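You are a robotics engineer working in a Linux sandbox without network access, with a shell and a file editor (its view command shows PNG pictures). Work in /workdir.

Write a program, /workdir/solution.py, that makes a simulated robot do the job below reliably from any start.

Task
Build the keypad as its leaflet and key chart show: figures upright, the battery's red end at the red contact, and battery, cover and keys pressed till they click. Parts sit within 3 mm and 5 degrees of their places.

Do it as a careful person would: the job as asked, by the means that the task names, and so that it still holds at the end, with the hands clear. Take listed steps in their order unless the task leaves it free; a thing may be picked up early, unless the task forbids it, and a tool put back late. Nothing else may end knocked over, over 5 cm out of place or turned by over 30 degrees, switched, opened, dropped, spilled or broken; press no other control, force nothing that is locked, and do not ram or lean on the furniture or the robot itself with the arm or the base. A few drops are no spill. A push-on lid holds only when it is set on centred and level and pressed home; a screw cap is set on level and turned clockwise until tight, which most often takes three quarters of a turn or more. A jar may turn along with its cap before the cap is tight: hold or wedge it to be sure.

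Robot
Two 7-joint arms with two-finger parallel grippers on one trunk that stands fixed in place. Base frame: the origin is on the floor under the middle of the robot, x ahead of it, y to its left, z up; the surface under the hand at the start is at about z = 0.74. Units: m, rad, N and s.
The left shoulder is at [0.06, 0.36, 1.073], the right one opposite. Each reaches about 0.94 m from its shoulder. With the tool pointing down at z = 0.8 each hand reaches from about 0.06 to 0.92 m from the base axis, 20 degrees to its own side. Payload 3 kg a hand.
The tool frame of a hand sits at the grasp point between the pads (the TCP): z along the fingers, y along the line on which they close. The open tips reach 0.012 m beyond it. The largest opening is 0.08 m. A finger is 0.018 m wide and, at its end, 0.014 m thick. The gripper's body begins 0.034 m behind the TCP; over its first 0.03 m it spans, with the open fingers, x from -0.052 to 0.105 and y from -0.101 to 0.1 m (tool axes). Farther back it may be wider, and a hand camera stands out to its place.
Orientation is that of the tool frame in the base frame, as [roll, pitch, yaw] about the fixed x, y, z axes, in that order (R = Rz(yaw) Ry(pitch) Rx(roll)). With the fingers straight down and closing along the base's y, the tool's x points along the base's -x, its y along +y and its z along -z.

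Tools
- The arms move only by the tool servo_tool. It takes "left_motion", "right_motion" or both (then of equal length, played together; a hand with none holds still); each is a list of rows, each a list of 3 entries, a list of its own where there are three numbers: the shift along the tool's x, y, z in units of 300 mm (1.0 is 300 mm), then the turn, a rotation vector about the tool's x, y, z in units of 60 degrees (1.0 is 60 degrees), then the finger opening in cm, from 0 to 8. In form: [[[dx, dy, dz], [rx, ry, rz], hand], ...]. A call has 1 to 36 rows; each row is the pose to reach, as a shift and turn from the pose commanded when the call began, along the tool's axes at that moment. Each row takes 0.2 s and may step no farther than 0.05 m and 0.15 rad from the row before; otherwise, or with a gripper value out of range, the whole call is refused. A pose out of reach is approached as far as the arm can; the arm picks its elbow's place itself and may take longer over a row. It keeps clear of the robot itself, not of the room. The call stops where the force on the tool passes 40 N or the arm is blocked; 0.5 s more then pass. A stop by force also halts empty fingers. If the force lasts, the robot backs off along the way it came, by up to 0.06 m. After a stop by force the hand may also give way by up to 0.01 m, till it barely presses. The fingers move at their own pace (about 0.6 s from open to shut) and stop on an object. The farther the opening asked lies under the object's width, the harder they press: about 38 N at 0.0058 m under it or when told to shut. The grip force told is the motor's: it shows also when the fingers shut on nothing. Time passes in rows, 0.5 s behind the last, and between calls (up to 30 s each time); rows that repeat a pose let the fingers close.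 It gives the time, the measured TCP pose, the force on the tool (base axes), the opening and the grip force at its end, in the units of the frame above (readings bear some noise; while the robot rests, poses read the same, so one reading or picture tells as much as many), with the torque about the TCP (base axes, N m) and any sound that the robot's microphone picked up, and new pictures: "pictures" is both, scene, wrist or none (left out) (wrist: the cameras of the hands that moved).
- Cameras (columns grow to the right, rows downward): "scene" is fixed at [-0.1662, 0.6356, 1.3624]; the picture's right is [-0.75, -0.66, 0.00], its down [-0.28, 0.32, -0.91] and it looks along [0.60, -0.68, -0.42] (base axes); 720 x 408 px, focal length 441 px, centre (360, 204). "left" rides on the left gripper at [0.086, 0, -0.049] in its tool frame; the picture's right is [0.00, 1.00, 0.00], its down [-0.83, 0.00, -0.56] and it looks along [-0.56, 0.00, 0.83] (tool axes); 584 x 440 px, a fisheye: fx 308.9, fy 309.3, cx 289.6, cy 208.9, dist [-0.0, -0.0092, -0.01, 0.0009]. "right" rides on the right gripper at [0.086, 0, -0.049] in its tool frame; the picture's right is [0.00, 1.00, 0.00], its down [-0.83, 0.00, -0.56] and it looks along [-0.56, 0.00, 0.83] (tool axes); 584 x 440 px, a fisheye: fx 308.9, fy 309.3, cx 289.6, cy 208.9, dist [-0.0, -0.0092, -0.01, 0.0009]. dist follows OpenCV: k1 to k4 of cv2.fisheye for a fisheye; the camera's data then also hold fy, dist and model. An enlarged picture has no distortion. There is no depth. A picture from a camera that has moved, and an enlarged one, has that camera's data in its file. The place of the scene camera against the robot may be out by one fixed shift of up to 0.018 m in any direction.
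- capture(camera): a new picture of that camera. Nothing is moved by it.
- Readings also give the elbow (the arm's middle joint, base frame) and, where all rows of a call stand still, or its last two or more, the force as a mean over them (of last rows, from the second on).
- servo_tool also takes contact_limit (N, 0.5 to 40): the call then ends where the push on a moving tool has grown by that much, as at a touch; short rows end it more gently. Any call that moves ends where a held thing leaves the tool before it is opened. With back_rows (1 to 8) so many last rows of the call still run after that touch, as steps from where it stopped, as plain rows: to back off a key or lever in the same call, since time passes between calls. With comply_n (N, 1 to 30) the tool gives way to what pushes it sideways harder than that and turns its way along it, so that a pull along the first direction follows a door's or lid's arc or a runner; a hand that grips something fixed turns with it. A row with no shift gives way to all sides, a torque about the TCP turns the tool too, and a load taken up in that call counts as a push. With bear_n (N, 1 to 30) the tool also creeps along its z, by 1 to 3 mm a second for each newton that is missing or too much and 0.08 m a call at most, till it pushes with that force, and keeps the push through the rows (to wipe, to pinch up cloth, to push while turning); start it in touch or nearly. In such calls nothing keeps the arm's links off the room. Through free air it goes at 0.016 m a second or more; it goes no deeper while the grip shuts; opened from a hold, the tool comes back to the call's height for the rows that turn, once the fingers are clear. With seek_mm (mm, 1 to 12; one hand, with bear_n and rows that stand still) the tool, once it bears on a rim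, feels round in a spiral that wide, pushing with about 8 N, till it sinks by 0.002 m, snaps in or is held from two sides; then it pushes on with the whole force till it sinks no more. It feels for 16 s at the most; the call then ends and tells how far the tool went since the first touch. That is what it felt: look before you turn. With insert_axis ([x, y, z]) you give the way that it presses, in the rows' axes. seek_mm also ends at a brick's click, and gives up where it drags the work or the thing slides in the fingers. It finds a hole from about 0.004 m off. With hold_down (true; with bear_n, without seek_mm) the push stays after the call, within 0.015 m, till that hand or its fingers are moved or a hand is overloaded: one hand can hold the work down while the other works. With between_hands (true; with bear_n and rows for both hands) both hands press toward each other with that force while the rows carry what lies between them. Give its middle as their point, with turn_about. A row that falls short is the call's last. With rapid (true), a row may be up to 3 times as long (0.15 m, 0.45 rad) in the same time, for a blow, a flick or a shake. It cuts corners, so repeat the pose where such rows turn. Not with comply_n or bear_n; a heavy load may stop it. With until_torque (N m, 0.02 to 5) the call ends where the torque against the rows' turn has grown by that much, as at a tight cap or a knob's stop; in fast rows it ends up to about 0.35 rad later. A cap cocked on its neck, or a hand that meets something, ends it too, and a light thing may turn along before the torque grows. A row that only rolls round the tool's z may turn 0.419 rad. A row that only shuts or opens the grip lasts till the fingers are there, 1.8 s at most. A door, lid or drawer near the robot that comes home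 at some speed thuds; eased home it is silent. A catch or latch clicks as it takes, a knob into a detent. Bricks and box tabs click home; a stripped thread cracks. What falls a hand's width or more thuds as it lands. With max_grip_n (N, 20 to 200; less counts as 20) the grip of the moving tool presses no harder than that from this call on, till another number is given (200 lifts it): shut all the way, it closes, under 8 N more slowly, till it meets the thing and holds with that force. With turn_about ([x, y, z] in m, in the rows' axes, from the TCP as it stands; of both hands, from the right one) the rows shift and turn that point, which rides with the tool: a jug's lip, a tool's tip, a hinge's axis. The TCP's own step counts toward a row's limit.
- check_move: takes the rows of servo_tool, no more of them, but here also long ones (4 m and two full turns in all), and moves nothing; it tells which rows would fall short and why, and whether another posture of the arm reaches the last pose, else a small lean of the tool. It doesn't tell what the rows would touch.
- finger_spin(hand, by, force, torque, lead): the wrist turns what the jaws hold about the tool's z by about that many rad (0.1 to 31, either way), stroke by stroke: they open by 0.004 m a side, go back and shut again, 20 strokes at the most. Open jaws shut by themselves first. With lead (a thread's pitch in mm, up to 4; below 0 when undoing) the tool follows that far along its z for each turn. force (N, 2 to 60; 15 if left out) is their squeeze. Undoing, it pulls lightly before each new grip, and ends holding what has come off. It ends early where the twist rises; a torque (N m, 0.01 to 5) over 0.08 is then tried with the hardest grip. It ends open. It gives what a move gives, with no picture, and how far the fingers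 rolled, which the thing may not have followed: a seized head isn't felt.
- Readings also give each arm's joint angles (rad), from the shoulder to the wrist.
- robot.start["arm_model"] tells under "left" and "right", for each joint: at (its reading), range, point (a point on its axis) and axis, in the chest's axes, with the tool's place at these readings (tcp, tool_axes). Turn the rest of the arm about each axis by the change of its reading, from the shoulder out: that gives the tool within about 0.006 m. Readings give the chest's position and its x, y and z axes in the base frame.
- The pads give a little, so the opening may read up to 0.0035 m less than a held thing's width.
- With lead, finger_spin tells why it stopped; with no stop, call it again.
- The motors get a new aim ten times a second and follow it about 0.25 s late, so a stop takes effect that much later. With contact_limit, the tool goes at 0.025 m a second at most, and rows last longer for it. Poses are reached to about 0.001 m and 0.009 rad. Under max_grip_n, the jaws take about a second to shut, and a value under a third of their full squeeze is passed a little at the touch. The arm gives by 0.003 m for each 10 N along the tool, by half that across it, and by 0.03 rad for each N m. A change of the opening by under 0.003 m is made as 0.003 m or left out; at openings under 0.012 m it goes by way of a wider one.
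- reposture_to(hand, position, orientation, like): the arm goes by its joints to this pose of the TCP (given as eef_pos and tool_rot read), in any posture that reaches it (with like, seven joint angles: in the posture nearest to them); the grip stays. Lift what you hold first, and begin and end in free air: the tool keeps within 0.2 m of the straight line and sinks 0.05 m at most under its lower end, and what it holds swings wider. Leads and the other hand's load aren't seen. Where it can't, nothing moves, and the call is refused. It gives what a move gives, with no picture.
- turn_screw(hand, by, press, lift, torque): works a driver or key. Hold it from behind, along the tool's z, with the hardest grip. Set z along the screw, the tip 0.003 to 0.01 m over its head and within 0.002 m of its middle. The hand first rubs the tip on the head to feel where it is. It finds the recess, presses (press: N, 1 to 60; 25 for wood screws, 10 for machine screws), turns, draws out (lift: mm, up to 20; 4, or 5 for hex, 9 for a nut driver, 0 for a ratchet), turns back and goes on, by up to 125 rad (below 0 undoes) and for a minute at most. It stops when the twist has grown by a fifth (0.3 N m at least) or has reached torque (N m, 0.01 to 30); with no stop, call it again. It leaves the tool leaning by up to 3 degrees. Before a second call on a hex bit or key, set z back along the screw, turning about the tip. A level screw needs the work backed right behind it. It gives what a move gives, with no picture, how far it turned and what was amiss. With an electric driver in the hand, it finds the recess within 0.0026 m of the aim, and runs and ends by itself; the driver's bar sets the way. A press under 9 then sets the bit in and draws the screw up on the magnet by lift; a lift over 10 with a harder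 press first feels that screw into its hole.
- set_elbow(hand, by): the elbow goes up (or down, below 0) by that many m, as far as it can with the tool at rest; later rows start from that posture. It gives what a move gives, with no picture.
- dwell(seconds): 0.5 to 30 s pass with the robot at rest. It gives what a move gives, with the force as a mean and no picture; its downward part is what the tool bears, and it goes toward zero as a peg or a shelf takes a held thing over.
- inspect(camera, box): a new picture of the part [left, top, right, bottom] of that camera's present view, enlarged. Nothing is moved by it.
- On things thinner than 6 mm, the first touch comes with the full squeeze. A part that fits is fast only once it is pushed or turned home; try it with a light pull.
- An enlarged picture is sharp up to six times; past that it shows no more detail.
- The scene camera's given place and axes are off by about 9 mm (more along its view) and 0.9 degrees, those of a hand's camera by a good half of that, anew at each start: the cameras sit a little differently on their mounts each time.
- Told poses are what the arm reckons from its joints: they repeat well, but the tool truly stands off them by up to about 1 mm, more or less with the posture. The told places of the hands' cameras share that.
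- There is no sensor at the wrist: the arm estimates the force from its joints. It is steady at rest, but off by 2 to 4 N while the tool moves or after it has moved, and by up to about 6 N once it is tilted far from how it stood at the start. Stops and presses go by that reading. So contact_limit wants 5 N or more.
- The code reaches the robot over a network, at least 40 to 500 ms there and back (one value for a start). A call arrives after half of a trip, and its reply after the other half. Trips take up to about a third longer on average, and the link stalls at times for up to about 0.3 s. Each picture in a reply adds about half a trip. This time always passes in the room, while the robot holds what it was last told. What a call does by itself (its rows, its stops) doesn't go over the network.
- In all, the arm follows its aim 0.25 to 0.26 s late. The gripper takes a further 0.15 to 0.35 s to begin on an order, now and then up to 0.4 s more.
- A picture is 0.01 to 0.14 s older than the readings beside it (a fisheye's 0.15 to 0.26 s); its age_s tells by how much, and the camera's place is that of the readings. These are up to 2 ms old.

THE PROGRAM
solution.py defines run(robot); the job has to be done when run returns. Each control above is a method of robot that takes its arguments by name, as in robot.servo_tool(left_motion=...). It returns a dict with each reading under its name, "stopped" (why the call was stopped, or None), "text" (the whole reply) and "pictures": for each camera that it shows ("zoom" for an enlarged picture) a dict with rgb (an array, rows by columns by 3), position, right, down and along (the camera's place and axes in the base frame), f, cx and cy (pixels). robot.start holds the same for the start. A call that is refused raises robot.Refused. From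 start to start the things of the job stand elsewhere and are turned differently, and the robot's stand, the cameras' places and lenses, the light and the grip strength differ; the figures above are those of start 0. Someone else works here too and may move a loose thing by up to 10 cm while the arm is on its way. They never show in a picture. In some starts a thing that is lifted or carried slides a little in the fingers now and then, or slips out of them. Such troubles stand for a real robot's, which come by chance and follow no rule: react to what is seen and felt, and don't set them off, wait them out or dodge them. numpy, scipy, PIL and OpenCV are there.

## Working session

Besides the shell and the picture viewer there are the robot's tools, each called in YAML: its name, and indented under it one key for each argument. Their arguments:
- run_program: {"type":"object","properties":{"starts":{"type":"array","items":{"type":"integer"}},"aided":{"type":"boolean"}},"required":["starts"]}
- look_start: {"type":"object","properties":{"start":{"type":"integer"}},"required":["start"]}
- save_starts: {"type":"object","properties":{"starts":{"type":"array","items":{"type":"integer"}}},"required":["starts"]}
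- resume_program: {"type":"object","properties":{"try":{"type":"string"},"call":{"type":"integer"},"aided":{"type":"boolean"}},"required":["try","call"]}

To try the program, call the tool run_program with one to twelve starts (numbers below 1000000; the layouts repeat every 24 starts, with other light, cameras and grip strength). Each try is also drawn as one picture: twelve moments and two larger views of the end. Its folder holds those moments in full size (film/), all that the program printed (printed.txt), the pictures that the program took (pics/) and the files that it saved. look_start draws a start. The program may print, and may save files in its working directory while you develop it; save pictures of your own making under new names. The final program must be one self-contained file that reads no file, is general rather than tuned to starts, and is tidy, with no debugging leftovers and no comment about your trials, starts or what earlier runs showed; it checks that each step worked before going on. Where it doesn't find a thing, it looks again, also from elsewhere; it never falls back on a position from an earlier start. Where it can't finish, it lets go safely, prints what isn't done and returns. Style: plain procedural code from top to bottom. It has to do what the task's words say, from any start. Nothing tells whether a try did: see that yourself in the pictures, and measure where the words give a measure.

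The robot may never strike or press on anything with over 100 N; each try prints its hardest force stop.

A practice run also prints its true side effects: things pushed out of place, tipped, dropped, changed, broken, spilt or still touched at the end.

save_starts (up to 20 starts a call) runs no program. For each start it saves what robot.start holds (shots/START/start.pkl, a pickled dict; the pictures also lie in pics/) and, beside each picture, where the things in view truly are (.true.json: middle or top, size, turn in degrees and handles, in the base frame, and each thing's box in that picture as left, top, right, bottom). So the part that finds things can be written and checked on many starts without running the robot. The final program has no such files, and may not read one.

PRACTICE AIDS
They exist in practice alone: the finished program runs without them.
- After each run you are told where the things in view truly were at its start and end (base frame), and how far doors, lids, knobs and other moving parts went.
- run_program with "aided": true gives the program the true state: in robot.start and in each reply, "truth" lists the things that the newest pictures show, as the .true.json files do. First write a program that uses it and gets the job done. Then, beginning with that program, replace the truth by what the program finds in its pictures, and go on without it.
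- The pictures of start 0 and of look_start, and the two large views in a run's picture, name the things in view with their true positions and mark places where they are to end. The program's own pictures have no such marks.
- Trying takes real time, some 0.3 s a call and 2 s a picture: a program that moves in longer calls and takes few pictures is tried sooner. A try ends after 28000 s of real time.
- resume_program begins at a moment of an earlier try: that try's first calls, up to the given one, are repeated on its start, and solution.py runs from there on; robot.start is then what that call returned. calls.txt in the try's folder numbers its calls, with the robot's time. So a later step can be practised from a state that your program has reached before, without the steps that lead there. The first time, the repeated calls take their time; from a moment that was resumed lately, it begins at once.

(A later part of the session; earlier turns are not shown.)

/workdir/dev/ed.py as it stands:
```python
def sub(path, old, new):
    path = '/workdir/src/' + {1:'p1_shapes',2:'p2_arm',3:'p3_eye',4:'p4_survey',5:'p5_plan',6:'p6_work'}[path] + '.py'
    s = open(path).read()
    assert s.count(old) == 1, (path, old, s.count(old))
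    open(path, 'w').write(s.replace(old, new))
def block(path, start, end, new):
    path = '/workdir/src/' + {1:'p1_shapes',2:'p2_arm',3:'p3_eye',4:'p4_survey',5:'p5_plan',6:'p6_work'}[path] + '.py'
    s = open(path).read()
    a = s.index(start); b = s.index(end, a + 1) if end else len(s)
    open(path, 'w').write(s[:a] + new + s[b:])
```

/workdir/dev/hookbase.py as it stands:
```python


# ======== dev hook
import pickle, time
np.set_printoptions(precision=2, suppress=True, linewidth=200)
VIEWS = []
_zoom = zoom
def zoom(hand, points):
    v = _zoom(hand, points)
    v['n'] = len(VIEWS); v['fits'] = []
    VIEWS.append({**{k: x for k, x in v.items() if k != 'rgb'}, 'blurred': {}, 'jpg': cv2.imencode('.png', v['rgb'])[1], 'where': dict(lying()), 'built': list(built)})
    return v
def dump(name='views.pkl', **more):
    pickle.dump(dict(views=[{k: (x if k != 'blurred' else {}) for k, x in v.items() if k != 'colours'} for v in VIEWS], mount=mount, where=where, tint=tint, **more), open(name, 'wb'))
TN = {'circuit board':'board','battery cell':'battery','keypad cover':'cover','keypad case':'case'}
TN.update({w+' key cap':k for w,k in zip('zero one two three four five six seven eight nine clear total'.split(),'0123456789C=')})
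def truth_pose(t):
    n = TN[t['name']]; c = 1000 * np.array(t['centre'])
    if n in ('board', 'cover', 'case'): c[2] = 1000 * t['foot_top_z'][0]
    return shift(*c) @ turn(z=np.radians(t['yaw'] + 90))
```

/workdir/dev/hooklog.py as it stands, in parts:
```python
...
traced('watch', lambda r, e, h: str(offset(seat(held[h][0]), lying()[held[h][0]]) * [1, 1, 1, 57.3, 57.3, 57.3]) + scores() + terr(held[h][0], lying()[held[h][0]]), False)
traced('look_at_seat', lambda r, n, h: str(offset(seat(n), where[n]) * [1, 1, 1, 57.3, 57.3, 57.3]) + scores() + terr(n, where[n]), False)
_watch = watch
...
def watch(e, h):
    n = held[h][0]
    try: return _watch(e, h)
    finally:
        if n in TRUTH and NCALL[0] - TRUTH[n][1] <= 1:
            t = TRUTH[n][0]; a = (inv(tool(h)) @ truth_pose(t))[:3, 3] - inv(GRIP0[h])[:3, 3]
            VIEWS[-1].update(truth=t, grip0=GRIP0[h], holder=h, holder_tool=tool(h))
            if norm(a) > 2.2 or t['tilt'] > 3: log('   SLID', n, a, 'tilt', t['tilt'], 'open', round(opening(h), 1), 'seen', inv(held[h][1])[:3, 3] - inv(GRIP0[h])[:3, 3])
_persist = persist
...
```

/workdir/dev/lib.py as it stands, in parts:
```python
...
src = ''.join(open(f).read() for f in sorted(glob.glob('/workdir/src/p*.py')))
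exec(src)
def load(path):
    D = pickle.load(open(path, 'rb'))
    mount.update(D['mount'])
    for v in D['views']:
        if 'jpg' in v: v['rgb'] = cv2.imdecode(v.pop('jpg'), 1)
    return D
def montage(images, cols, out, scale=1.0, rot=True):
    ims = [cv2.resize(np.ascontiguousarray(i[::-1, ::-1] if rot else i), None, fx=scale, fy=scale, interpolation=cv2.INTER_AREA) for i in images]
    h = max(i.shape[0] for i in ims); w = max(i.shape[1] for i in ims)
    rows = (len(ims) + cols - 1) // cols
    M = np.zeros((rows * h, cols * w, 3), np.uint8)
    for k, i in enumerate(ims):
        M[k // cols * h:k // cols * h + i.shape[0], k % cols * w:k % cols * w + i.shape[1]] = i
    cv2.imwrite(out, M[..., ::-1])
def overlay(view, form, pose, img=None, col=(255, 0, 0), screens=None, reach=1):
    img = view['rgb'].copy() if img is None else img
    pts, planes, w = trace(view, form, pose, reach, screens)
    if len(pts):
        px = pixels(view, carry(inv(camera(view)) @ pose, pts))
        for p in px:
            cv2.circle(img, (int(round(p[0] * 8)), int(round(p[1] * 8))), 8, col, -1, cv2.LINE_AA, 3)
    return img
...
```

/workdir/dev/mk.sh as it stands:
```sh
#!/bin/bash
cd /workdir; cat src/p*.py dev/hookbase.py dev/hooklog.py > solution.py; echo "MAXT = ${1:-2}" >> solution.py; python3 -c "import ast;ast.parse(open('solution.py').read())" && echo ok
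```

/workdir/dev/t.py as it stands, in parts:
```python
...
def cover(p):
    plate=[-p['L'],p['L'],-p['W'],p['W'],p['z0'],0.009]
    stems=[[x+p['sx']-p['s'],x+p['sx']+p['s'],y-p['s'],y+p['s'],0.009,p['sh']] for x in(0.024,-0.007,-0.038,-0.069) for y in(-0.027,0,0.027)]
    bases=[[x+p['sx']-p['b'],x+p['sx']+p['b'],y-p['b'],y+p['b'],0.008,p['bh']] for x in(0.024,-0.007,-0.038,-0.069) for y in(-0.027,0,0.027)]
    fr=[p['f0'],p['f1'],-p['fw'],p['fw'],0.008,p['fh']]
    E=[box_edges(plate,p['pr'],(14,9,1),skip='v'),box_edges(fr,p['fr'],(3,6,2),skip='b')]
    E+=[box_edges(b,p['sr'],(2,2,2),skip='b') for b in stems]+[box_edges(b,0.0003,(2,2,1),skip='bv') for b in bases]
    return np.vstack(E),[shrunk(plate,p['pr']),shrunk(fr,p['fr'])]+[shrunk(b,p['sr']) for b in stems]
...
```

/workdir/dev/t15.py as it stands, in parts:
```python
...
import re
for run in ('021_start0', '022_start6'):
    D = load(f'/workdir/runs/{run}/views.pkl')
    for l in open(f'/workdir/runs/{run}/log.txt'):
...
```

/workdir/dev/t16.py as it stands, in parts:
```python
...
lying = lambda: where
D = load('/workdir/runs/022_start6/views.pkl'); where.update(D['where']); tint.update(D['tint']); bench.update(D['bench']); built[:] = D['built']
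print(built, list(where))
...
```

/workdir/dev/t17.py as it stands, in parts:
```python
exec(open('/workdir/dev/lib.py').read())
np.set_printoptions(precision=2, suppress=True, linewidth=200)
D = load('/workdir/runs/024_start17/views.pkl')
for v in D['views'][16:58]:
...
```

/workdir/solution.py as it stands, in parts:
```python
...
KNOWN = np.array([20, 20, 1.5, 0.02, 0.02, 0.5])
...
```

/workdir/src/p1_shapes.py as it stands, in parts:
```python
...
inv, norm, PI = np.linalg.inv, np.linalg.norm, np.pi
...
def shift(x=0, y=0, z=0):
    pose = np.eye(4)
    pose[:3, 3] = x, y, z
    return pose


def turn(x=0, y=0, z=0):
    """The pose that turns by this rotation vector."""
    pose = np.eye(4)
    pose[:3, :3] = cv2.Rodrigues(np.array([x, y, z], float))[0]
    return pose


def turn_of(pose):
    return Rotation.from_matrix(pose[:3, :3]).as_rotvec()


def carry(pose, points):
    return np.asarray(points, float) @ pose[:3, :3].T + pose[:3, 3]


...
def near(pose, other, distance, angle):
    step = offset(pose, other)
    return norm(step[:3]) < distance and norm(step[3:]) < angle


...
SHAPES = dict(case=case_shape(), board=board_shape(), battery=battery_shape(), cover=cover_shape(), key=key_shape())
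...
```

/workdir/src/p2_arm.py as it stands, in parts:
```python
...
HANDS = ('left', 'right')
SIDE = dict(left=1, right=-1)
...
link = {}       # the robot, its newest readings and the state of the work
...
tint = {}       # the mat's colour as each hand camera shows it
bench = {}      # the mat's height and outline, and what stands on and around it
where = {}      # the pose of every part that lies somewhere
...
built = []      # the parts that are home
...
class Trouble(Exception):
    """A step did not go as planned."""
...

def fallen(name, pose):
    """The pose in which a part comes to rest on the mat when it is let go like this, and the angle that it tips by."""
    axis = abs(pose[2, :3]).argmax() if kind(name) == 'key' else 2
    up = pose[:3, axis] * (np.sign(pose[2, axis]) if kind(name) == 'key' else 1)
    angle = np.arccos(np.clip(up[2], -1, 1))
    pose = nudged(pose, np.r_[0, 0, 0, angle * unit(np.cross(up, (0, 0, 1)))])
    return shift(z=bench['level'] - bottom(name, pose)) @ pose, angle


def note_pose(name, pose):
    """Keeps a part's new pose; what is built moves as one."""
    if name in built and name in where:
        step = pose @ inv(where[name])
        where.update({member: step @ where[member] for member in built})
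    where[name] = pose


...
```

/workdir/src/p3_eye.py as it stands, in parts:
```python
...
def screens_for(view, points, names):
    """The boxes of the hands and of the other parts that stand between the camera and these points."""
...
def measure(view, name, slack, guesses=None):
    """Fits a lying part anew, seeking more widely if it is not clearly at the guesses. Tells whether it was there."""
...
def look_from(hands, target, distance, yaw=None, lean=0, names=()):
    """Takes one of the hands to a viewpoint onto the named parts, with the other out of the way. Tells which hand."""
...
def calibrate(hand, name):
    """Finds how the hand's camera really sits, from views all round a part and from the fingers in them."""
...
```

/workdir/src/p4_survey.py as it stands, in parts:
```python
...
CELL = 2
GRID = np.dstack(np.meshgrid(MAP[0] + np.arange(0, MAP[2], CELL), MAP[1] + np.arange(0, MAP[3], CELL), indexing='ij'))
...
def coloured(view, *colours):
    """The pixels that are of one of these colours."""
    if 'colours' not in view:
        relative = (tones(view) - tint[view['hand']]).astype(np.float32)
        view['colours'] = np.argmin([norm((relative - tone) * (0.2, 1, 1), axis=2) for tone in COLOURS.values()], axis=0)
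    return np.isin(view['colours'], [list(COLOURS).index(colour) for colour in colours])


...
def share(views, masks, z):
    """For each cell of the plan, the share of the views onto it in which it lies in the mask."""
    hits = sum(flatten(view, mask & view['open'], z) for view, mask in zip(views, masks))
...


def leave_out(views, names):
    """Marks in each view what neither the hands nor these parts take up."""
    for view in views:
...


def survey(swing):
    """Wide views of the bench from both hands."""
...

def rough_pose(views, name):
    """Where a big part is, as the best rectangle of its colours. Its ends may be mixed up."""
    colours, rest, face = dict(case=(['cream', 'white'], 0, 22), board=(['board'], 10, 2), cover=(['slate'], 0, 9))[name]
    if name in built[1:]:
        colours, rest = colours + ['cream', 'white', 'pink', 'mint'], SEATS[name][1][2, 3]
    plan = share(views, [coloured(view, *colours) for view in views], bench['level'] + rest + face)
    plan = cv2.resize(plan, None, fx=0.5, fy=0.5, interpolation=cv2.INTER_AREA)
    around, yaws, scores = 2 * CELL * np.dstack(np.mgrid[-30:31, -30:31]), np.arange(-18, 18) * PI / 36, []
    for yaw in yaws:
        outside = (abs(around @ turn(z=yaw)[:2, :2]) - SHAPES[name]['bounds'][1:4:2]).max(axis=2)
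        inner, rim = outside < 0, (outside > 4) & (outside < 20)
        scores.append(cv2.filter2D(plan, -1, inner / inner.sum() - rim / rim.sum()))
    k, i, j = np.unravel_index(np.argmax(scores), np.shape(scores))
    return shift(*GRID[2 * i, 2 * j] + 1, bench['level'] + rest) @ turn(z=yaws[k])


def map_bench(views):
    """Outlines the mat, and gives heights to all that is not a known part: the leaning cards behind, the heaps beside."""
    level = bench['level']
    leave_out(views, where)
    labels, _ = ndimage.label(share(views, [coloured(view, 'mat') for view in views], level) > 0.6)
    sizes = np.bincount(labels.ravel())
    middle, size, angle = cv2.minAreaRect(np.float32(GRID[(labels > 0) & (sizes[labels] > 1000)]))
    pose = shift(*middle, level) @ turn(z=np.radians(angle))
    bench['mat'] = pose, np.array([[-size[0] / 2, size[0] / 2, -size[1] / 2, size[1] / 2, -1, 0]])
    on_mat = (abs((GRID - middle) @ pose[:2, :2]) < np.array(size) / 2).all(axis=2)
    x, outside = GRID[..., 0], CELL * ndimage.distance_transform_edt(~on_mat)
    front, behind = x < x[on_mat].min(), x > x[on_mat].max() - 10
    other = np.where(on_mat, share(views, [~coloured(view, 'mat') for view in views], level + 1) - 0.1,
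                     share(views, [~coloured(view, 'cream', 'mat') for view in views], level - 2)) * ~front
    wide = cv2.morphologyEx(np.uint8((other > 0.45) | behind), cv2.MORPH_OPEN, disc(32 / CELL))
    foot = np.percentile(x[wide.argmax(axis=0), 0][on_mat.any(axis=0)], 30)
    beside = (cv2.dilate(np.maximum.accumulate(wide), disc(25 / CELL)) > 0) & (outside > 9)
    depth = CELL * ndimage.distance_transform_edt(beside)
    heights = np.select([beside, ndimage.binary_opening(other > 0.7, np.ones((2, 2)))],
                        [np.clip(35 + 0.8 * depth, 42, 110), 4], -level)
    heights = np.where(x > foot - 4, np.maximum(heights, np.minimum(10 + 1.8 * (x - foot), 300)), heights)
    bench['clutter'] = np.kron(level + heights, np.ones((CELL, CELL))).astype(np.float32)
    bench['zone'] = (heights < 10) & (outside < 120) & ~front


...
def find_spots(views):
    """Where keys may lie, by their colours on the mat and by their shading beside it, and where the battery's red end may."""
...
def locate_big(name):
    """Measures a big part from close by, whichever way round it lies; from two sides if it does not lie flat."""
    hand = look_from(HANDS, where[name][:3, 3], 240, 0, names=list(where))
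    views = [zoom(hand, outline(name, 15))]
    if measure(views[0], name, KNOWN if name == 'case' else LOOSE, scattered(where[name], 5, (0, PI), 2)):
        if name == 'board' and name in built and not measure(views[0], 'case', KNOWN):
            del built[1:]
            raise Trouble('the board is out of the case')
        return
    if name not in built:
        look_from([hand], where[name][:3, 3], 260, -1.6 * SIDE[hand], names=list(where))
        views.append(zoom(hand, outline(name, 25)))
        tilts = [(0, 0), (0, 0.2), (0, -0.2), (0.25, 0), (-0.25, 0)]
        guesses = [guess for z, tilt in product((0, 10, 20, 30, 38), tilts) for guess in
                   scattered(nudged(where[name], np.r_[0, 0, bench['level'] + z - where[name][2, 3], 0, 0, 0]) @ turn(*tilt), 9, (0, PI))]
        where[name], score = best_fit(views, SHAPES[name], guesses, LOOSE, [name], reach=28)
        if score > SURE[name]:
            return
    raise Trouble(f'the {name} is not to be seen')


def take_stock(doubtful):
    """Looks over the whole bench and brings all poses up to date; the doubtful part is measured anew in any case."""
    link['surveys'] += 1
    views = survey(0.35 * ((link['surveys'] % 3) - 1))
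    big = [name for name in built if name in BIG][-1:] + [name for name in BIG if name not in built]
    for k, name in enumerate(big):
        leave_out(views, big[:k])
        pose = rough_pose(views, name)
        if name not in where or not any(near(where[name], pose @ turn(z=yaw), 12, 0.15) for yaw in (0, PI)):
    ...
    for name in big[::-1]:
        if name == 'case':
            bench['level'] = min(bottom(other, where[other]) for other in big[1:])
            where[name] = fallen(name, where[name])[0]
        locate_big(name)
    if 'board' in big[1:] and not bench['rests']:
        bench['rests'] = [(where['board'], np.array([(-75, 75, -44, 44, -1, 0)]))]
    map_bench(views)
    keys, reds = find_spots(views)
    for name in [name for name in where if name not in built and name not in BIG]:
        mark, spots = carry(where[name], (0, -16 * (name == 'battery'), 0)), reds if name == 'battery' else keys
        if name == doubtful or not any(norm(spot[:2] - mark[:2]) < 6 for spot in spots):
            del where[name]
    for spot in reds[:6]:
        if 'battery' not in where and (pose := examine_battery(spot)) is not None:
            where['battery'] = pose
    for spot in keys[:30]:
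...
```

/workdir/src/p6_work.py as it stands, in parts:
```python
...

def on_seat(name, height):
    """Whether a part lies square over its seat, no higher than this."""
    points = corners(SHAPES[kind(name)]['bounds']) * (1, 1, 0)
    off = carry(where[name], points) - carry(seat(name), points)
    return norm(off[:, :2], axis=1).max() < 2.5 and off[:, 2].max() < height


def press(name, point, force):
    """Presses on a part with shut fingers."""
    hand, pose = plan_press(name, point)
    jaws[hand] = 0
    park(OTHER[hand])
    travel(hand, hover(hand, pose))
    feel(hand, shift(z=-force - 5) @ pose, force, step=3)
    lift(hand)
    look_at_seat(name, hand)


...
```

```bash
cd /workdir; cat > dev/p.py <<'EOF'
exec(open('dev/ed.py').read())
sub(2, '''    """Keeps a part's new pose; what is built moves as one."""
    if name in built and name in where:''', '''    """Keeps a part's new pose; what is built moves with the case and the cover."""
    if name in built and name in where and name != 'board':''')
block(4, "def rough_pose(", "def map_bench(", '''def rough_pose(views, name):
    """Where a big part is, as the best rectangle of its colours. Its ends may be mixed up."""
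    colours, rests, face = dict(case=(['cream', 'white', 'board'], [0], 20), board=(['board'], [6], 2), cover=(['slate'], [0, 30], 9))[name]
    if name == 'cover' and name in built:
        colours, rests = colours + ['cream', 'white', 'pink', 'mint'], [30]
    around, best = 2 * CELL * np.dstack(np.mgrid[-30:31, -30:31]), (-np.inf, None)
    for rest in rests:
        plan = share(views, [coloured(view, *colours) for view in views], bench['level'] + rest + face)
        plan = cv2.resize(plan, None, fx=0.5, fy=0.5, interpolation=cv2.INTER_AREA)
        for yaw in np.arange(-18, 18) * PI / 36:
            outside = (abs(around @ turn(z=yaw)[:2, :2]) - SHAPES[name]['bounds'][1:4:2]).max(axis=2)
            inner, rim = outside < 0, (outside > 4) & (outside < 20)
            _, score, _, (j, i) = cv2.minMaxLoc(cv2.filter2D(plan, -1, inner / inner.sum() - rim / rim.sum()))
            if score > best[0]:
                best = score, shift(*GRID[2 * i, 2 * j] + 1, bench['level'] + rest) @ turn(z=yaw)
    return best[1]


''')
sub(4, """        if name == 'board' and name in built and not measure(views[0], 'case', KNOWN):
            del built[1:]
            raise Trouble('the board is out of the case')
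""", "")
sub(4, "    if name not in built:\n        look_from([hand]", "    if name != 'case' and name not in clicked:\n        look_from([hand]")
block(4, "def take_stock(", "    keys, reds = find_spots(views)", '''def find_big_parts(views):
    """Finds and measures the cover and, unless it lies over them, the case and the board."""
    names = []
    leave_out(views, [])
    for name in ('cover', 'case', 'board'):
        pose = rough_pose(views, name)
        if name not in where or not any(near(where[name], pose @ turn(z=yaw), 13, 0.15) for yaw in (0, PI)):
            note_pose(name, pose)
        names.append(name)
        if 'board' in built and norm(where['cover'][:2, 3] - where['case'][:2, 3]) < 70:
            break
    map_bench(views)
    for hand in HANDS:
        if hand not in link['calibrated']:
            calibrate(hand, max(('board', 'cover'), key=lambda name: SIDE[hand] * where[name][1, 3]))
    for name in names:
        if name == 'case':
            bench['level'] = bench['level'] if bench['rests'] else where['cover'][2, 3]
            note_pose(name, fallen(name, where[name])[0])
        locate_big(name)
    bench['rests'] = bench['rests'] or [(where['board'], np.array([(-75, 75, -44, 44, -1, 0)]))]
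    if not on_seat('board', 3):
        del built[1:]


def take_stock(doubtful):
    """Looks over the whole bench and brings all poses up to date; the doubtful part is measured anew in any case."""
    link['surveys'] += 1
    views = survey(0.35 * ((link['surveys'] % 3) - 1))
    find_big_parts(views)
    map_bench(views)
''')
s6 = open('src/p6_work.py').read(); a = s6.index('def on_seat('); b = s6.index('def press(')
open('src/p6_work.py', 'w').write(s6[:a] + s6[b:])
sub(2, "def fallen(", s6[a:b] + "def fallen(")
sub(4, "    if not on_seat('board', 3):", "    if 'board' in names and not on_seat('board', 3):")
EOF
python3 dev/p.py; cat > dev/t18.py <<'EOF'
exec(open('/workdir/dev/lib.py').read().replace("exec(src)", "exec(src.replace('    return best[1]\\n\\n\\ndef map', '    return best\\n\\n\\ndef map'))"))
np.set_printoptions(precision=1, suppress=True, linewidth=200)
lying = lambda: where
for run, firsts, B in (('024_start2', (0, 47, 62), []), ('024_start17', (0, 43), []), ('024_start20', (0,), []), ('022_start6', (0,), []), ('022_start6', (100,), ['cover']), ('021_start0', (0,), [])):
    D = load(f'/workdir/runs/{run}/views.pkl'); tint.update(D['tint'])
    for first in firsts:
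        bench.update(level=745 if first == 0 else 749); built[:] = ['case'] + B; where.clear()
        views = D['views'][first:first + 8]; leave_out(views, [])
        t0 = time.time()
        print(run, first, *[f"{n} {r[0]:.2f} {r[1][:3, 3]} {np.degrees(turn_of(r[1])[2]):.0f};" for n in ('cover', 'case', 'board') for r in [rough_pose(views, n)]], round(time.time() - t0))
EOF
python3 dev/t18.py
```

```text
024_start2 0 cover 0.86 [ 829. -333.  745.] -45; case 0.71 [ 741. -141.  745.] 0; board 0.77 [817.  27. 751.] 0; 2
024_start2 47 cover 0.87 [ 829. -329.  749.] -45; case 0.72 [ 741. -145.  749.] 0; board 0.61 [657.  27. 755.] -90; 2
024_start2 62 cover 0.87 [ 829. -329.  749.] -45; case 0.67 [ 745. -141.  749.] 0; board 0.47 [ 593. -125.  755.] -90; 2
024_start17 0 cover 0.86 [ 817. -117.  745.] 0; case 0.71 [741.  51. 745.] 0; board 0.78 [817. 227. 751.] 0; 2
024_start17 43 cover 0.88 [ 813. -117.  749.] 0; case 0.72 [741.  63. 749.] 0; board 0.62 [ 637. -157.  755.] 0; 2
024_start20 0 cover 0.88 [ 793. -361.  745.] -90; case 0.71 [ 741. -141.  745.] 0; board 0.74 [817.  27. 751.] 0; 2
022_start6 0 cover 0.86 [865. -33. 745.] 70; case 0.70 [789. 151. 745.] 0; board 0.78 [865. 327. 751.] 0; 2
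022_start6 100 cover 0.78 [789. 155. 779.] 0; case 0.43 [1029.   75.  749.] -85; board 0.13 [ 529. -461.  755.] 40; 2
021_start0 0 cover 0.86 [ 817. -117.  745.] 0; case 0.70 [741.  51. 745.] 0; board 0.80 [817. 227. 751.] 0; 2
```

```bash
cd /workdir; cat > dev/p.py <<'EOF'
exec(open('dev/ed.py').read())
sub(4, """    colours, rests, face = dict(case=(['cream', 'white', 'board'], [0], 20), board=(['board'], [6], 2), cover=(['slate'], [0, 30], 9))[name]
    if name == 'cover' and name in built:
        colours, rests = colours + ['cream', 'white', 'pink', 'mint'], [30]
""", """    weights, rests, face = dict(case=(dict(cream=1, white=1, board=0.65), [0], 20), board=(dict(board=1), [6], 2),
                                cover=(dict(slate=1), [0, 30], 9))[name]
    if name == 'cover' and name in built:
        weights, rests = dict.fromkeys(('slate', 'cream', 'white', 'pink', 'mint'), 1), [30]
""")
sub(4, "        plan = share(views, [coloured(view, *colours) for view in views], bench['level'] + rest + face)\n",
"""        plan = sum(weight * share(views, [coloured(view, colour) for view in views], bench['level'] + rest + face)
                   for colour, weight in weights.items())
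""")
EOF
python3 dev/p.py; python3 dev/t18.py | cut -c1-150 | head -3; sed -i "s/traced('look_at_seat', lambda r, n, h: str(offset/traced('look_at_seat', lambda r, n, h: 'clicked' if n in clicked and n not in BIG else str(offset/; s/if norm(a) > 2.2 or t\['tilt'\] > 3:/if norm(a) > 2.5 or t['tilt'] > 3 and n != 'battery':/" dev/hooklog.py; dev/mk.sh 3
```

```text
024_start2 0 cover 0.86 [ 829. -333.  745.] -45; case 0.71 [ 741. -141.  745.] 0; board 0.77 [817.  27. 751.] 0; 2
024_start2 47 cover 0.87 [ 829. -329.  749.] -45; case 0.72 [ 741. -145.  749.] 0; board 0.61 [657.  27. 755.] -90; 2
024_start2 62 cover 0.87 [ 829. -329.  749.] -45; case 0.68 [ 741. -141.  749.] 0; board 0.47 [ 593. -125.  755.] -90; 2
ok
```

run_program:
  starts: [2,20,4]
  aided: true

```text
start 2: the program ran to its end; ended at 661 s after 325 calls; force stops 0; side effects: none; picture: runs/025_start2/film.png
truly, at the start (base frame, m): circuit board middle [0.816, 0.025, 0.77], turned -90.0 degrees; battery cell middle [0.59, 0.005, 0.756], turned 139.0 degrees; keypad cover middle [0.829, -0.33, 0.76], turned -134.0 degrees; seven key cap middle [0.597, -0.159, 0.756], turned -169.0 degrees; eight key cap middle [0.895, -0.131, 0.756], turned 54.0 degrees; nine key cap middle [0.635, -0.263, 0.756], turned 174.0 degrees; four key cap middle [0.59, -0.2, 0.756], turned -91.0 degrees; five key cap middle [0.648, -0.061, 0.756], turned -57.0 degrees; six key cap middle [0.579, -0.433, 0.756], turned 16.0 degrees; one key cap middle [0.783, -0.048, 0.756], turned 1.0 degrees; two key cap middle [0.636, 0.152, 0.756], turned -85.0 degrees; three key cap middle [0.597, -0.28, 0.756], turned 166.0 degrees; zero key cap middle [0.595, -0.06, 0.756], turned -172.0 degrees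; clear key cap middle [0.854, -0.051, 0.756], turned -8.0 degrees; total key cap middle [0.807, 0.165, 0.756], turned -16.0 degrees; peg middle [0.62, 0.22, 0.746], turned -6.0 degrees
truly, at the end (base frame, m): circuit board middle [0.741, -0.145, 0.771], turned -90.0 degrees; battery cell middle [0.752, -0.145, 0.77], turned -90.0 degrees; keypad cover middle [0.748, -0.304, 0.76], turned -91.0 degrees; seven key cap middle [0.597, -0.159, 0.756], turned -169.0 degrees; eight key cap middle [0.653, 0.017, 0.756], turned -30.0 degrees; nine key cap middle [0.635, -0.263, 0.756], turned 174.0 degrees; four key cap middle [0.59, -0.2, 0.756], turned -91.0 degrees; five key cap middle [0.648, -0.061, 0.756], turned -57.0 degrees; six key cap middle [0.579, -0.433, 0.756], turned 16.0 degrees; one key cap middle [0.783, -0.048, 0.756], turned 1.0 degrees; two key cap middle [0.636, 0.152, 0.756], turned -85.0 degrees; three key cap middle [0.597, -0.28, 0.756], turned 166.0 degrees; zero key cap middle [0.595, -0.06, 0.756], turned -172.0 degrees; clear key cap middle [0.621, 0.081, 0.756], turned 0.0 degrees; total key cap middle [0.701, 0.114, 0.756], turned -61.0 degrees; keypad leaflet middle [1.041, -0.095, 0.882], turned -90.0 degrees
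stopped by hook
[ 239    455s]  !! cover does not go onto its seat sc [] v57
[ 270    528s]   !! the case is not to be seen sc [0.24, 0.23] v67
[ 297    592s]   !! the case is not to be seen sc [0.23, 0.22] v77
[ 325    660s]   !! the case is not to be seen sc [0.22, 0.25] v87
built 3 real 601 views 88 {'dwell': (4, 5), 'servo': (223, 428), 'inspe': (88, 92), 'set_e': (10, 13)} swivel 62 cpu 62

start 20: the program ran to its end; ended at 1453 s after 713 calls; force stops 0; side effects: none; picture: runs/025_start20/film.png
truly, at the start (base frame, m): circuit board middle [0.816, 0.025, 0.77], turned -90.0 degrees; battery cell middle [0.865, -0.086, 0.756], turned -115.0 degrees; keypad cover middle [0.793, -0.361, 0.76], turned 0.0 degrees; seven key cap middle [0.752, -0.062, 0.756], turned 110.0 degrees; eight key cap middle [0.635, -0.039, 0.756], turned 68.0 degrees; nine key cap middle [0.693, -0.037, 0.756], turned -175.0 degrees; four key cap middle [0.682, -0.249, 0.756], turned -94.0 degrees; five key cap middle [0.86, 0.098, 0.756], turned 165.0 degrees; six key cap middle [0.845, -0.239, 0.756], turned -22.0 degrees; one key cap middle [0.59, 0.199, 0.749], turned -163.0 degrees; two key cap middle [0.644, -0.227, 0.756], turned 2.0 degrees; three key cap middle [0.623, -0.38, 0.756], turned 74.0 degrees; zero key cap middle [0.66, -0.33, 0.756], turned -87.0 degrees; clear key cap middle [0.596, 0.069, 0.756], turned 63.0 degrees; total key cap middle [0.811, 0.16, 0.756], turned -141.0 degrees; peg middle [0.62, 0.22, 0.746], turned -6.0 degrees
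truly, at the end (base frame, m): circuit board middle [0.741, -0.144, 0.771], turned -90.0 degrees; keypad cover middle [0.74, -0.145, 0.79], turned -90.0 degrees; seven key cap middle [0.764, -0.118, 0.798], turned -90.0 degrees; eight key cap middle [0.764, -0.144, 0.799], turned -90.0 degrees; nine key cap middle [0.764, -0.172, 0.798], turned -90.0 degrees; four key cap middle [0.733, -0.118, 0.798], turned -91.0 degrees; five key cap middle [0.733, -0.145, 0.798], turned -88.0 degrees; six key cap middle [0.733, -0.172, 0.798], turned -90.0 degrees; one key cap middle [0.702, -0.118, 0.798], turned -90.0 degrees; two key cap middle [0.702, -0.145, 0.798], turned -89.0 degrees; three key cap middle [0.702, -0.172, 0.798], turned -90.0 degrees; zero key cap middle [0.671, -0.118, 0.798], turned -89.0 degrees; clear key cap middle [0.671, -0.145, 0.798], turned -88.0 degrees; total key cap middle [0.671, -0.172, 0.798], turned -89.0 degrees; peg middle [0.62, -0.52, 0.746], turned 5.0 degrees; peg middle [0.62, 0.285, 0.746], turned 8.0 degrees
[ 282    635s]  !! 8 has slid too far in the fingers sc [] v67
[ 455    944s]  !! 6 has slid too far in the fingers sc [] v103
The keypad is built.
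built 16 real 1149 views 154 {'dwell': (5, 5), 'servo': (544, 869), 'inspe': (154, 164), 'set_e': (10, 10)} swivel 65 cpu 102

start 4: the program ran to its end; ended at 902 s after 513 calls; force stops 0; side effects: none; picture: runs/025_start4/film.png
truly, at the start (base frame, m): circuit board middle [0.816, 0.175, 0.77], turned -90.0 degrees; battery cell middle [0.583, 0.343, 0.752], turned 60.0 degrees; keypad cover middle [0.815, -0.165, 0.76], turned -90.0 degrees; seven key cap middle [0.568, 0.167, 0.756], turned -55.0 degrees; eight key cap middle [0.653, -0.126, 0.756], turned -2.0 degrees; nine key cap middle [0.572, -0.177, 0.756], turned 91.0 degrees; four key cap middle [0.583, -0.12, 0.756], turned -64.0 degrees; five key cap middle [0.871, 0.085, 0.756], turned 60.0 degrees; six key cap middle [0.747, -0.268, 0.756], turned 133.0 degrees; one key cap middle [0.765, 0.105, 0.756], turned -6.0 degrees; two key cap middle [0.576, -0.083, 0.756], turned -170.0 degrees; three key cap middle [0.873, -0.066, 0.756], turned -109.0 degrees; zero key cap middle [0.658, -0.091, 0.756], turned 80.0 degrees; clear key cap middle [0.729, 0.284, 0.756], turned 147.0 degrees; total key cap middle [0.606, -0.006, 0.756], turned -67.0 degrees; peg middle [0.62, 0.37, 0.746], turned -6.0 degrees
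truly, at the end (base frame, m): circuit board middle [0.742, 0.004, 0.771], turned -90.0 degrees; battery cell middle [0.753, 0.004, 0.771], turned -90.0 degrees; keypad cover middle [0.74, 0.005, 0.79], turned -90.0 degrees; seven key cap middle [0.764, 0.032, 0.798], turned -89.0 degrees; eight key cap middle [0.764, 0.005, 0.798], turned -91.0 degrees; nine key cap middle [0.764, -0.022, 0.798], turned -90.0 degrees; four key cap middle [0.733, 0.032, 0.798], turned -90.0 degrees; five key cap middle [0.733, 0.005, 0.798], turned -90.0 degrees; six key cap middle [0.733, -0.022, 0.798], turned -90.0 degrees; one key cap middle [0.702, 0.032, 0.798], turned -90.0 degrees; two key cap middle [0.702, 0.005, 0.798], turned -91.0 degrees; three key cap middle [0.702, -0.022, 0.798], turned -90.0 degrees; zero key cap middle [0.671, 0.032, 0.798], turned -90.0 degrees; clear key cap middle [0.671, 0.005, 0.798], turned -90.0 degrees; total key cap middle [0.671, -0.022, 0.798], turned -90.0 degrees; peg middle [0.62, 0.435, 0.746], turned 8.0 degrees
[ 180    367s]     SLID cover [-0.36  0.27  2.91] tilt 1 open 61.2 seen [1.85 2.21 0.17]
The keypad is built.
built 16 real 777 views 104 {'dwell': (3, 2), 'servo': (401, 615), 'inspe': (104, 106), 'set_e': (5, 5)} swivel 51 cpu 49
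```

```bash
cd /workdir; grep -v "= examine_key" runs/025_start2/log.txt | cut -c1-215 | sed -n '/pick (cover/,$p' | head -34; echo; grep -B6 "!!" runs/025_start20/log.txt | cut -c1-215; echo; sed -n '/pick (cover/,/pick (7/p' runs/025_start4/log.txt | cut -c1-215
```

```text
[ 199    399s] pick (cover, {hand: right, grip: <[-38.   -0.   24.4] [  -0. -180.   -0.]>, width: 62.20, opening: 72.20, cost: 0.68})
[ 202    408s]  = look_again (right, cover) None <[ 829.1 -329.8  749.5] [  0.  -0. -44.]>sc [0.7] v50err [0.1 0.2 0.5] [ 0.1 -0.3 -0.3] tilt 0
[ 209    419s] place (right, 62.20)
[ 212    428s]  = watch (left, right) 3.54 [ 0.28  2.52 35.67 -0.43 -0.11 -0.61]sc [0.53, 0.53, 0.85] v51err [-0.8  2.   0.9] [-0.3  0.1  0.2] tilt 0
[ 220    437s]  = watch (left, right) 1.25 [-0.89  0.58 10.34  0.16  0.18  0.12]sc [0.63, 0.92] v52err [-0.8  2.6  2. ] [0.4 0.2 0. ] tilt 1
[ 224    440s]  = watch (left, right) 1.34 [-0.34  1.26  9.3   0.11  0.55 -0.02]sc [0.58, 0.92] v53err [-0.4  2.3  2.2] [ 0.4  0.6 -0. ] tilt 1
[ 227    443s]  = watch (left, right) 0.85 [-0.44  0.58  9.83  0.15  0.08  0.07]sc [0.58, 0.94] v54err [-0.4  2.6  1.6] [0.4 0.1 0. ] tilt 1
[ 228    445s]    * servo_tool 5 (right hand): the force on the tool changed by as much as  [] {'right': ([701.5, -145.5, 809.1], 61.2)}
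[ 230    446s]  = watch (left, right) 1.55 [-0.06 -1.37 10.73 -0.24 -0.57 -0.11]sc [0.55, 0.57, 0.94] v55err [-0.1  2.6  2.4] [ 0.1 -0.5 -0.1] tilt 1
[ 234    450s]  = watch (left, right) 0.55 [ 0.17 -0.24 10.01  0.02  0.31 -0.15]sc [0.6, 0.93] v56err [-0.7  2.7  1.8] [0.3 0.2 0. ] tilt 1
[ 235    452s]    * servo_tool 5 (right hand): the force on the tool changed by as much as  [] {'right': ([702.6, -147.5, 810.9], 61.2)}
[ 237    452s]  = watch (left, right) 0.84 [ 0.27 -0.24  9.38 -0.52 -0.05  0.28]sc [0.59, 0.94] v57err [-0.8  1.6  1.1] [-0.3 -0.1  0.4] tilt 0
[ 238    454s]    * servo_tool 5 (right hand): the force on the tool changed by as much as  [] {'right': ([702.3, -147.5, 810.9], 61.2)}
[ 239    455s]  !! cover does not go onto its seat sc [] v57
Looking again: cover does not go onto its seat.
[ 241    462s] put_down (right, <[ 709.9 -303.3  776.1] [ -0. 180.  -0.]>, 69.20)
[ 246    472s] take_stock (cover)
[ 268    523s]  = locate_big (cover) None <[ 747.7 -303.5  749.7] [-0. -1. -1.]>sc [0.81] v66err [-0.3  0.5  0.7] [-0.1 -0.5  0.3] tilt 0
[ 270    528s]   !! the case is not to be seen sc [0.24, 0.23] v67
Looking again: the case is not to be seen.
[ 271    530s] take_stock (cover)
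[ 295    588s]  = locate_big (cover) None <[ 748.  -303.5  749.4] [-0. -0. -1.]>sc [0.82] v76err [0.  0.5 0.4] [-0.2 -0.4  0.3] tilt 0
[ 297    592s]   !! the case is not to be seen sc [0.23, 0.22] v77
Looking again: the case is not to be seen.
[ 298    595s] take_stock (cover)
[ 322    652s]  = locate_big (cover) None <[ 747.8 -303.4  749.2] [-0. -0. -1.]>sc [0.83] v86err [-0.2  0.6  0.2] [-0.3 -0.4  0.4] tilt 0
[ 325    660s]   !! the case is not to be seen sc [0.22, 0.25] v87
Looking again: the case is not to be seen.

[ 264    605s]  = look_at_seat (7, right) None clicked
[ 264    605s] pick (8, {hand: right, grip: <[ 0.7 -0.  15.5] [  -0. -171.   -0.]>, width: 20.00, opening: 27.00, cost: 0.77})
[ 266    609s]  = look_again (right, 8) None <[635.1 -38.9 756.7] [  0.  -0. 157.]>sc [0.99] v65err [0.1 0.1 0.7] [0.3 0.2 0.3] tilt 0
[ 275    624s] place (right, 20.00)
[ 278    631s]  = watch (right, right) 1.00 [-0.88 -0.32 25.7   0.39  1.48 -0.31]sc [0.79, 0.89] v66err [ 0.1 -0.2  0. ] [ 0.5  1.5 -0.4] tilt 2
[ 282    635s]  = watch (right, right) 0.31 [ 0.22 -0.15 13.    0.53 -1.88  0.18]sc [0.88, 0.89] v67err [-0.9  0.3  0.4] [ 0.6 -1.8  0.1] tilt 2
[ 282    635s]  !! 8 has slid too far in the fingers sc [] v67
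--
[ 441    921s]  = look_at_seat (5, right) None clicked
[ 441    921s] pick (6, {hand: right, grip: <[-0.5 -0.  15.5] [  0. 172.  -0.]>, width: 20.00, opening: 30.00, cost: 0.24})
[ 443    924s]  = look_again (right, 6) None <[ 844.7 -239.2  756.4] [ 0. -0. 68.]>sc [1.0] v101err [-0.3 -0.2  0.4] [ 0.5 -0.2 -0.1] tilt 0
[ 447    933s] place (right, 20.00)
[ 449    937s]  = watch (right, right) 0.18 [-0.14  0.04 26.5  -0.34  0.85 -0.17]sc [0.9, 0.71] v102err [-1.   0.2 -0.1] [-0.2  0.8 -0.2] tilt 1
[ 455    944s]  = watch (right, right) 0.11 [-0.06 -0.02 13.89  0.51 -0.   -0.23]sc [0.57, 0.62, 0.75] v103err [-0.9  0.3  1.3] [ 0.7  0.  -0.3] tilt 1
[ 455    944s]  !! 6 has slid too far in the fingers sc [] v103

[ 158    334s] pick (cover, {hand: right, grip: <[-7.   0.  24.4] [   0. -180.   -0.]>, width: 62.20, opening: 72.20, cost: 0.10})
[ 160    339s]  = look_again (right, cover) None <[ 815.  -165.1  749.9] [ 0. -0. -0.]>sc [0.78] v46err [-0.  -0.1  0.9] [ 0.1 -0.3 -0.1] tilt 0
[ 167    350s] place (right, 62.20)
[ 170    357s]  = watch (left, right) 1.52 [ 0.04  1.48 33.88 -0.5   0.13 -0.02]sc [0.69, 0.9] v47err [-1.3  0.4  0.5] [-0.3  0.2 -0.1] tilt 0
[ 176    363s]  = watch (left, right) 1.95 [-0.87  1.36 11.15  0.68  0.5  -0.19]sc [0.72, 0.81, 0.82] v48err [-2.3  2.1  1.5] [ 0.9  0.4 -0.2] tilt 1
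[ 180    367s]  = watch (left, right) 0.85 [ 0.1   0.13  9.34  0.14 -0.4   0.39]sc [0.73, 0.82] v49err [-2.3  1.9  2.7] [ 0.4 -0.4 -0.6] tilt 1
[ 180    367s]     SLID cover [-0.36  0.27  2.91] tilt 1 open 61.2 seen [1.85 2.21 0.17]
[ 186    378s] = look_at_seat (cover, right) None [ 1.35 -1.17  1.42 -0.39 -0.25 -0.02]sc [0.73] v50err [-0.  -0.4  0.8] [-0.1 -0.3 -0. ] tilt 0
[ 186    378s] press (cover, (-7, 0, 20), 28)
[ 188    386s]    * servo_tool 11 (right hand): the force on the tool changed by as much as ['heard: snap'] {'right': ([732.8, 4.8, 811.4], 0.0)}
[ 191    390s]  = look_at_seat (cover, right) None [ 1.33 -0.96  0.08 -0.52 -0.2  -0.07]sc [0.72] v51err [-0.  -0.2  0.5] [-0.3 -0.2 -0.1] tilt 0
[ 191    390s] pick (7, {hand: right, grip: <[-0.6 -0.  15.5] [-180.    0.  -13.]>, width: 20.00, opening: 27.00, cost: 0.76})
```

```bash
cd /workdir; cat > dev/t19.py <<'EOF'
exec(open('/workdir/dev/lib.py').read())
np.set_printoptions(precision=2, suppress=True, linewidth=200)
lying = lambda: where
ims = []
for run, n in (('025_start2', 54), ('025_start4', 49)):
    D = load(f'/workdir/runs/{run}/views.pkl'); v = D['views'][n]; where.clear(); where.update(v['where'])
    big = dict(v, rgb=cv2.resize(np.uint8(255 * (v['rgb'] / 255) ** 0.7), None, fx=1.6, fy=1.6, interpolation=cv2.INTER_CUBIC), f=v['f'] * 1.6, centre=(v['centre'] + 0.5) * 1.6 - 0.5, blurred={})
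    img = big['rgb'].copy()
    p = [f[1] for f in v['fits'] if f[0][0] == 'cover'][-1]
    sc = screens_for(v, carry(p, SHAPES['cover']['skin']), ['cover'])
    overlay(big, SHAPES['cover'], p, img, (255, 0, 0), sc)
    ims.append(img)
montage(ims, 2, '/workdir/dev/m.png')
EOF
python3 dev/t19.py
```

```text
(no output)
```

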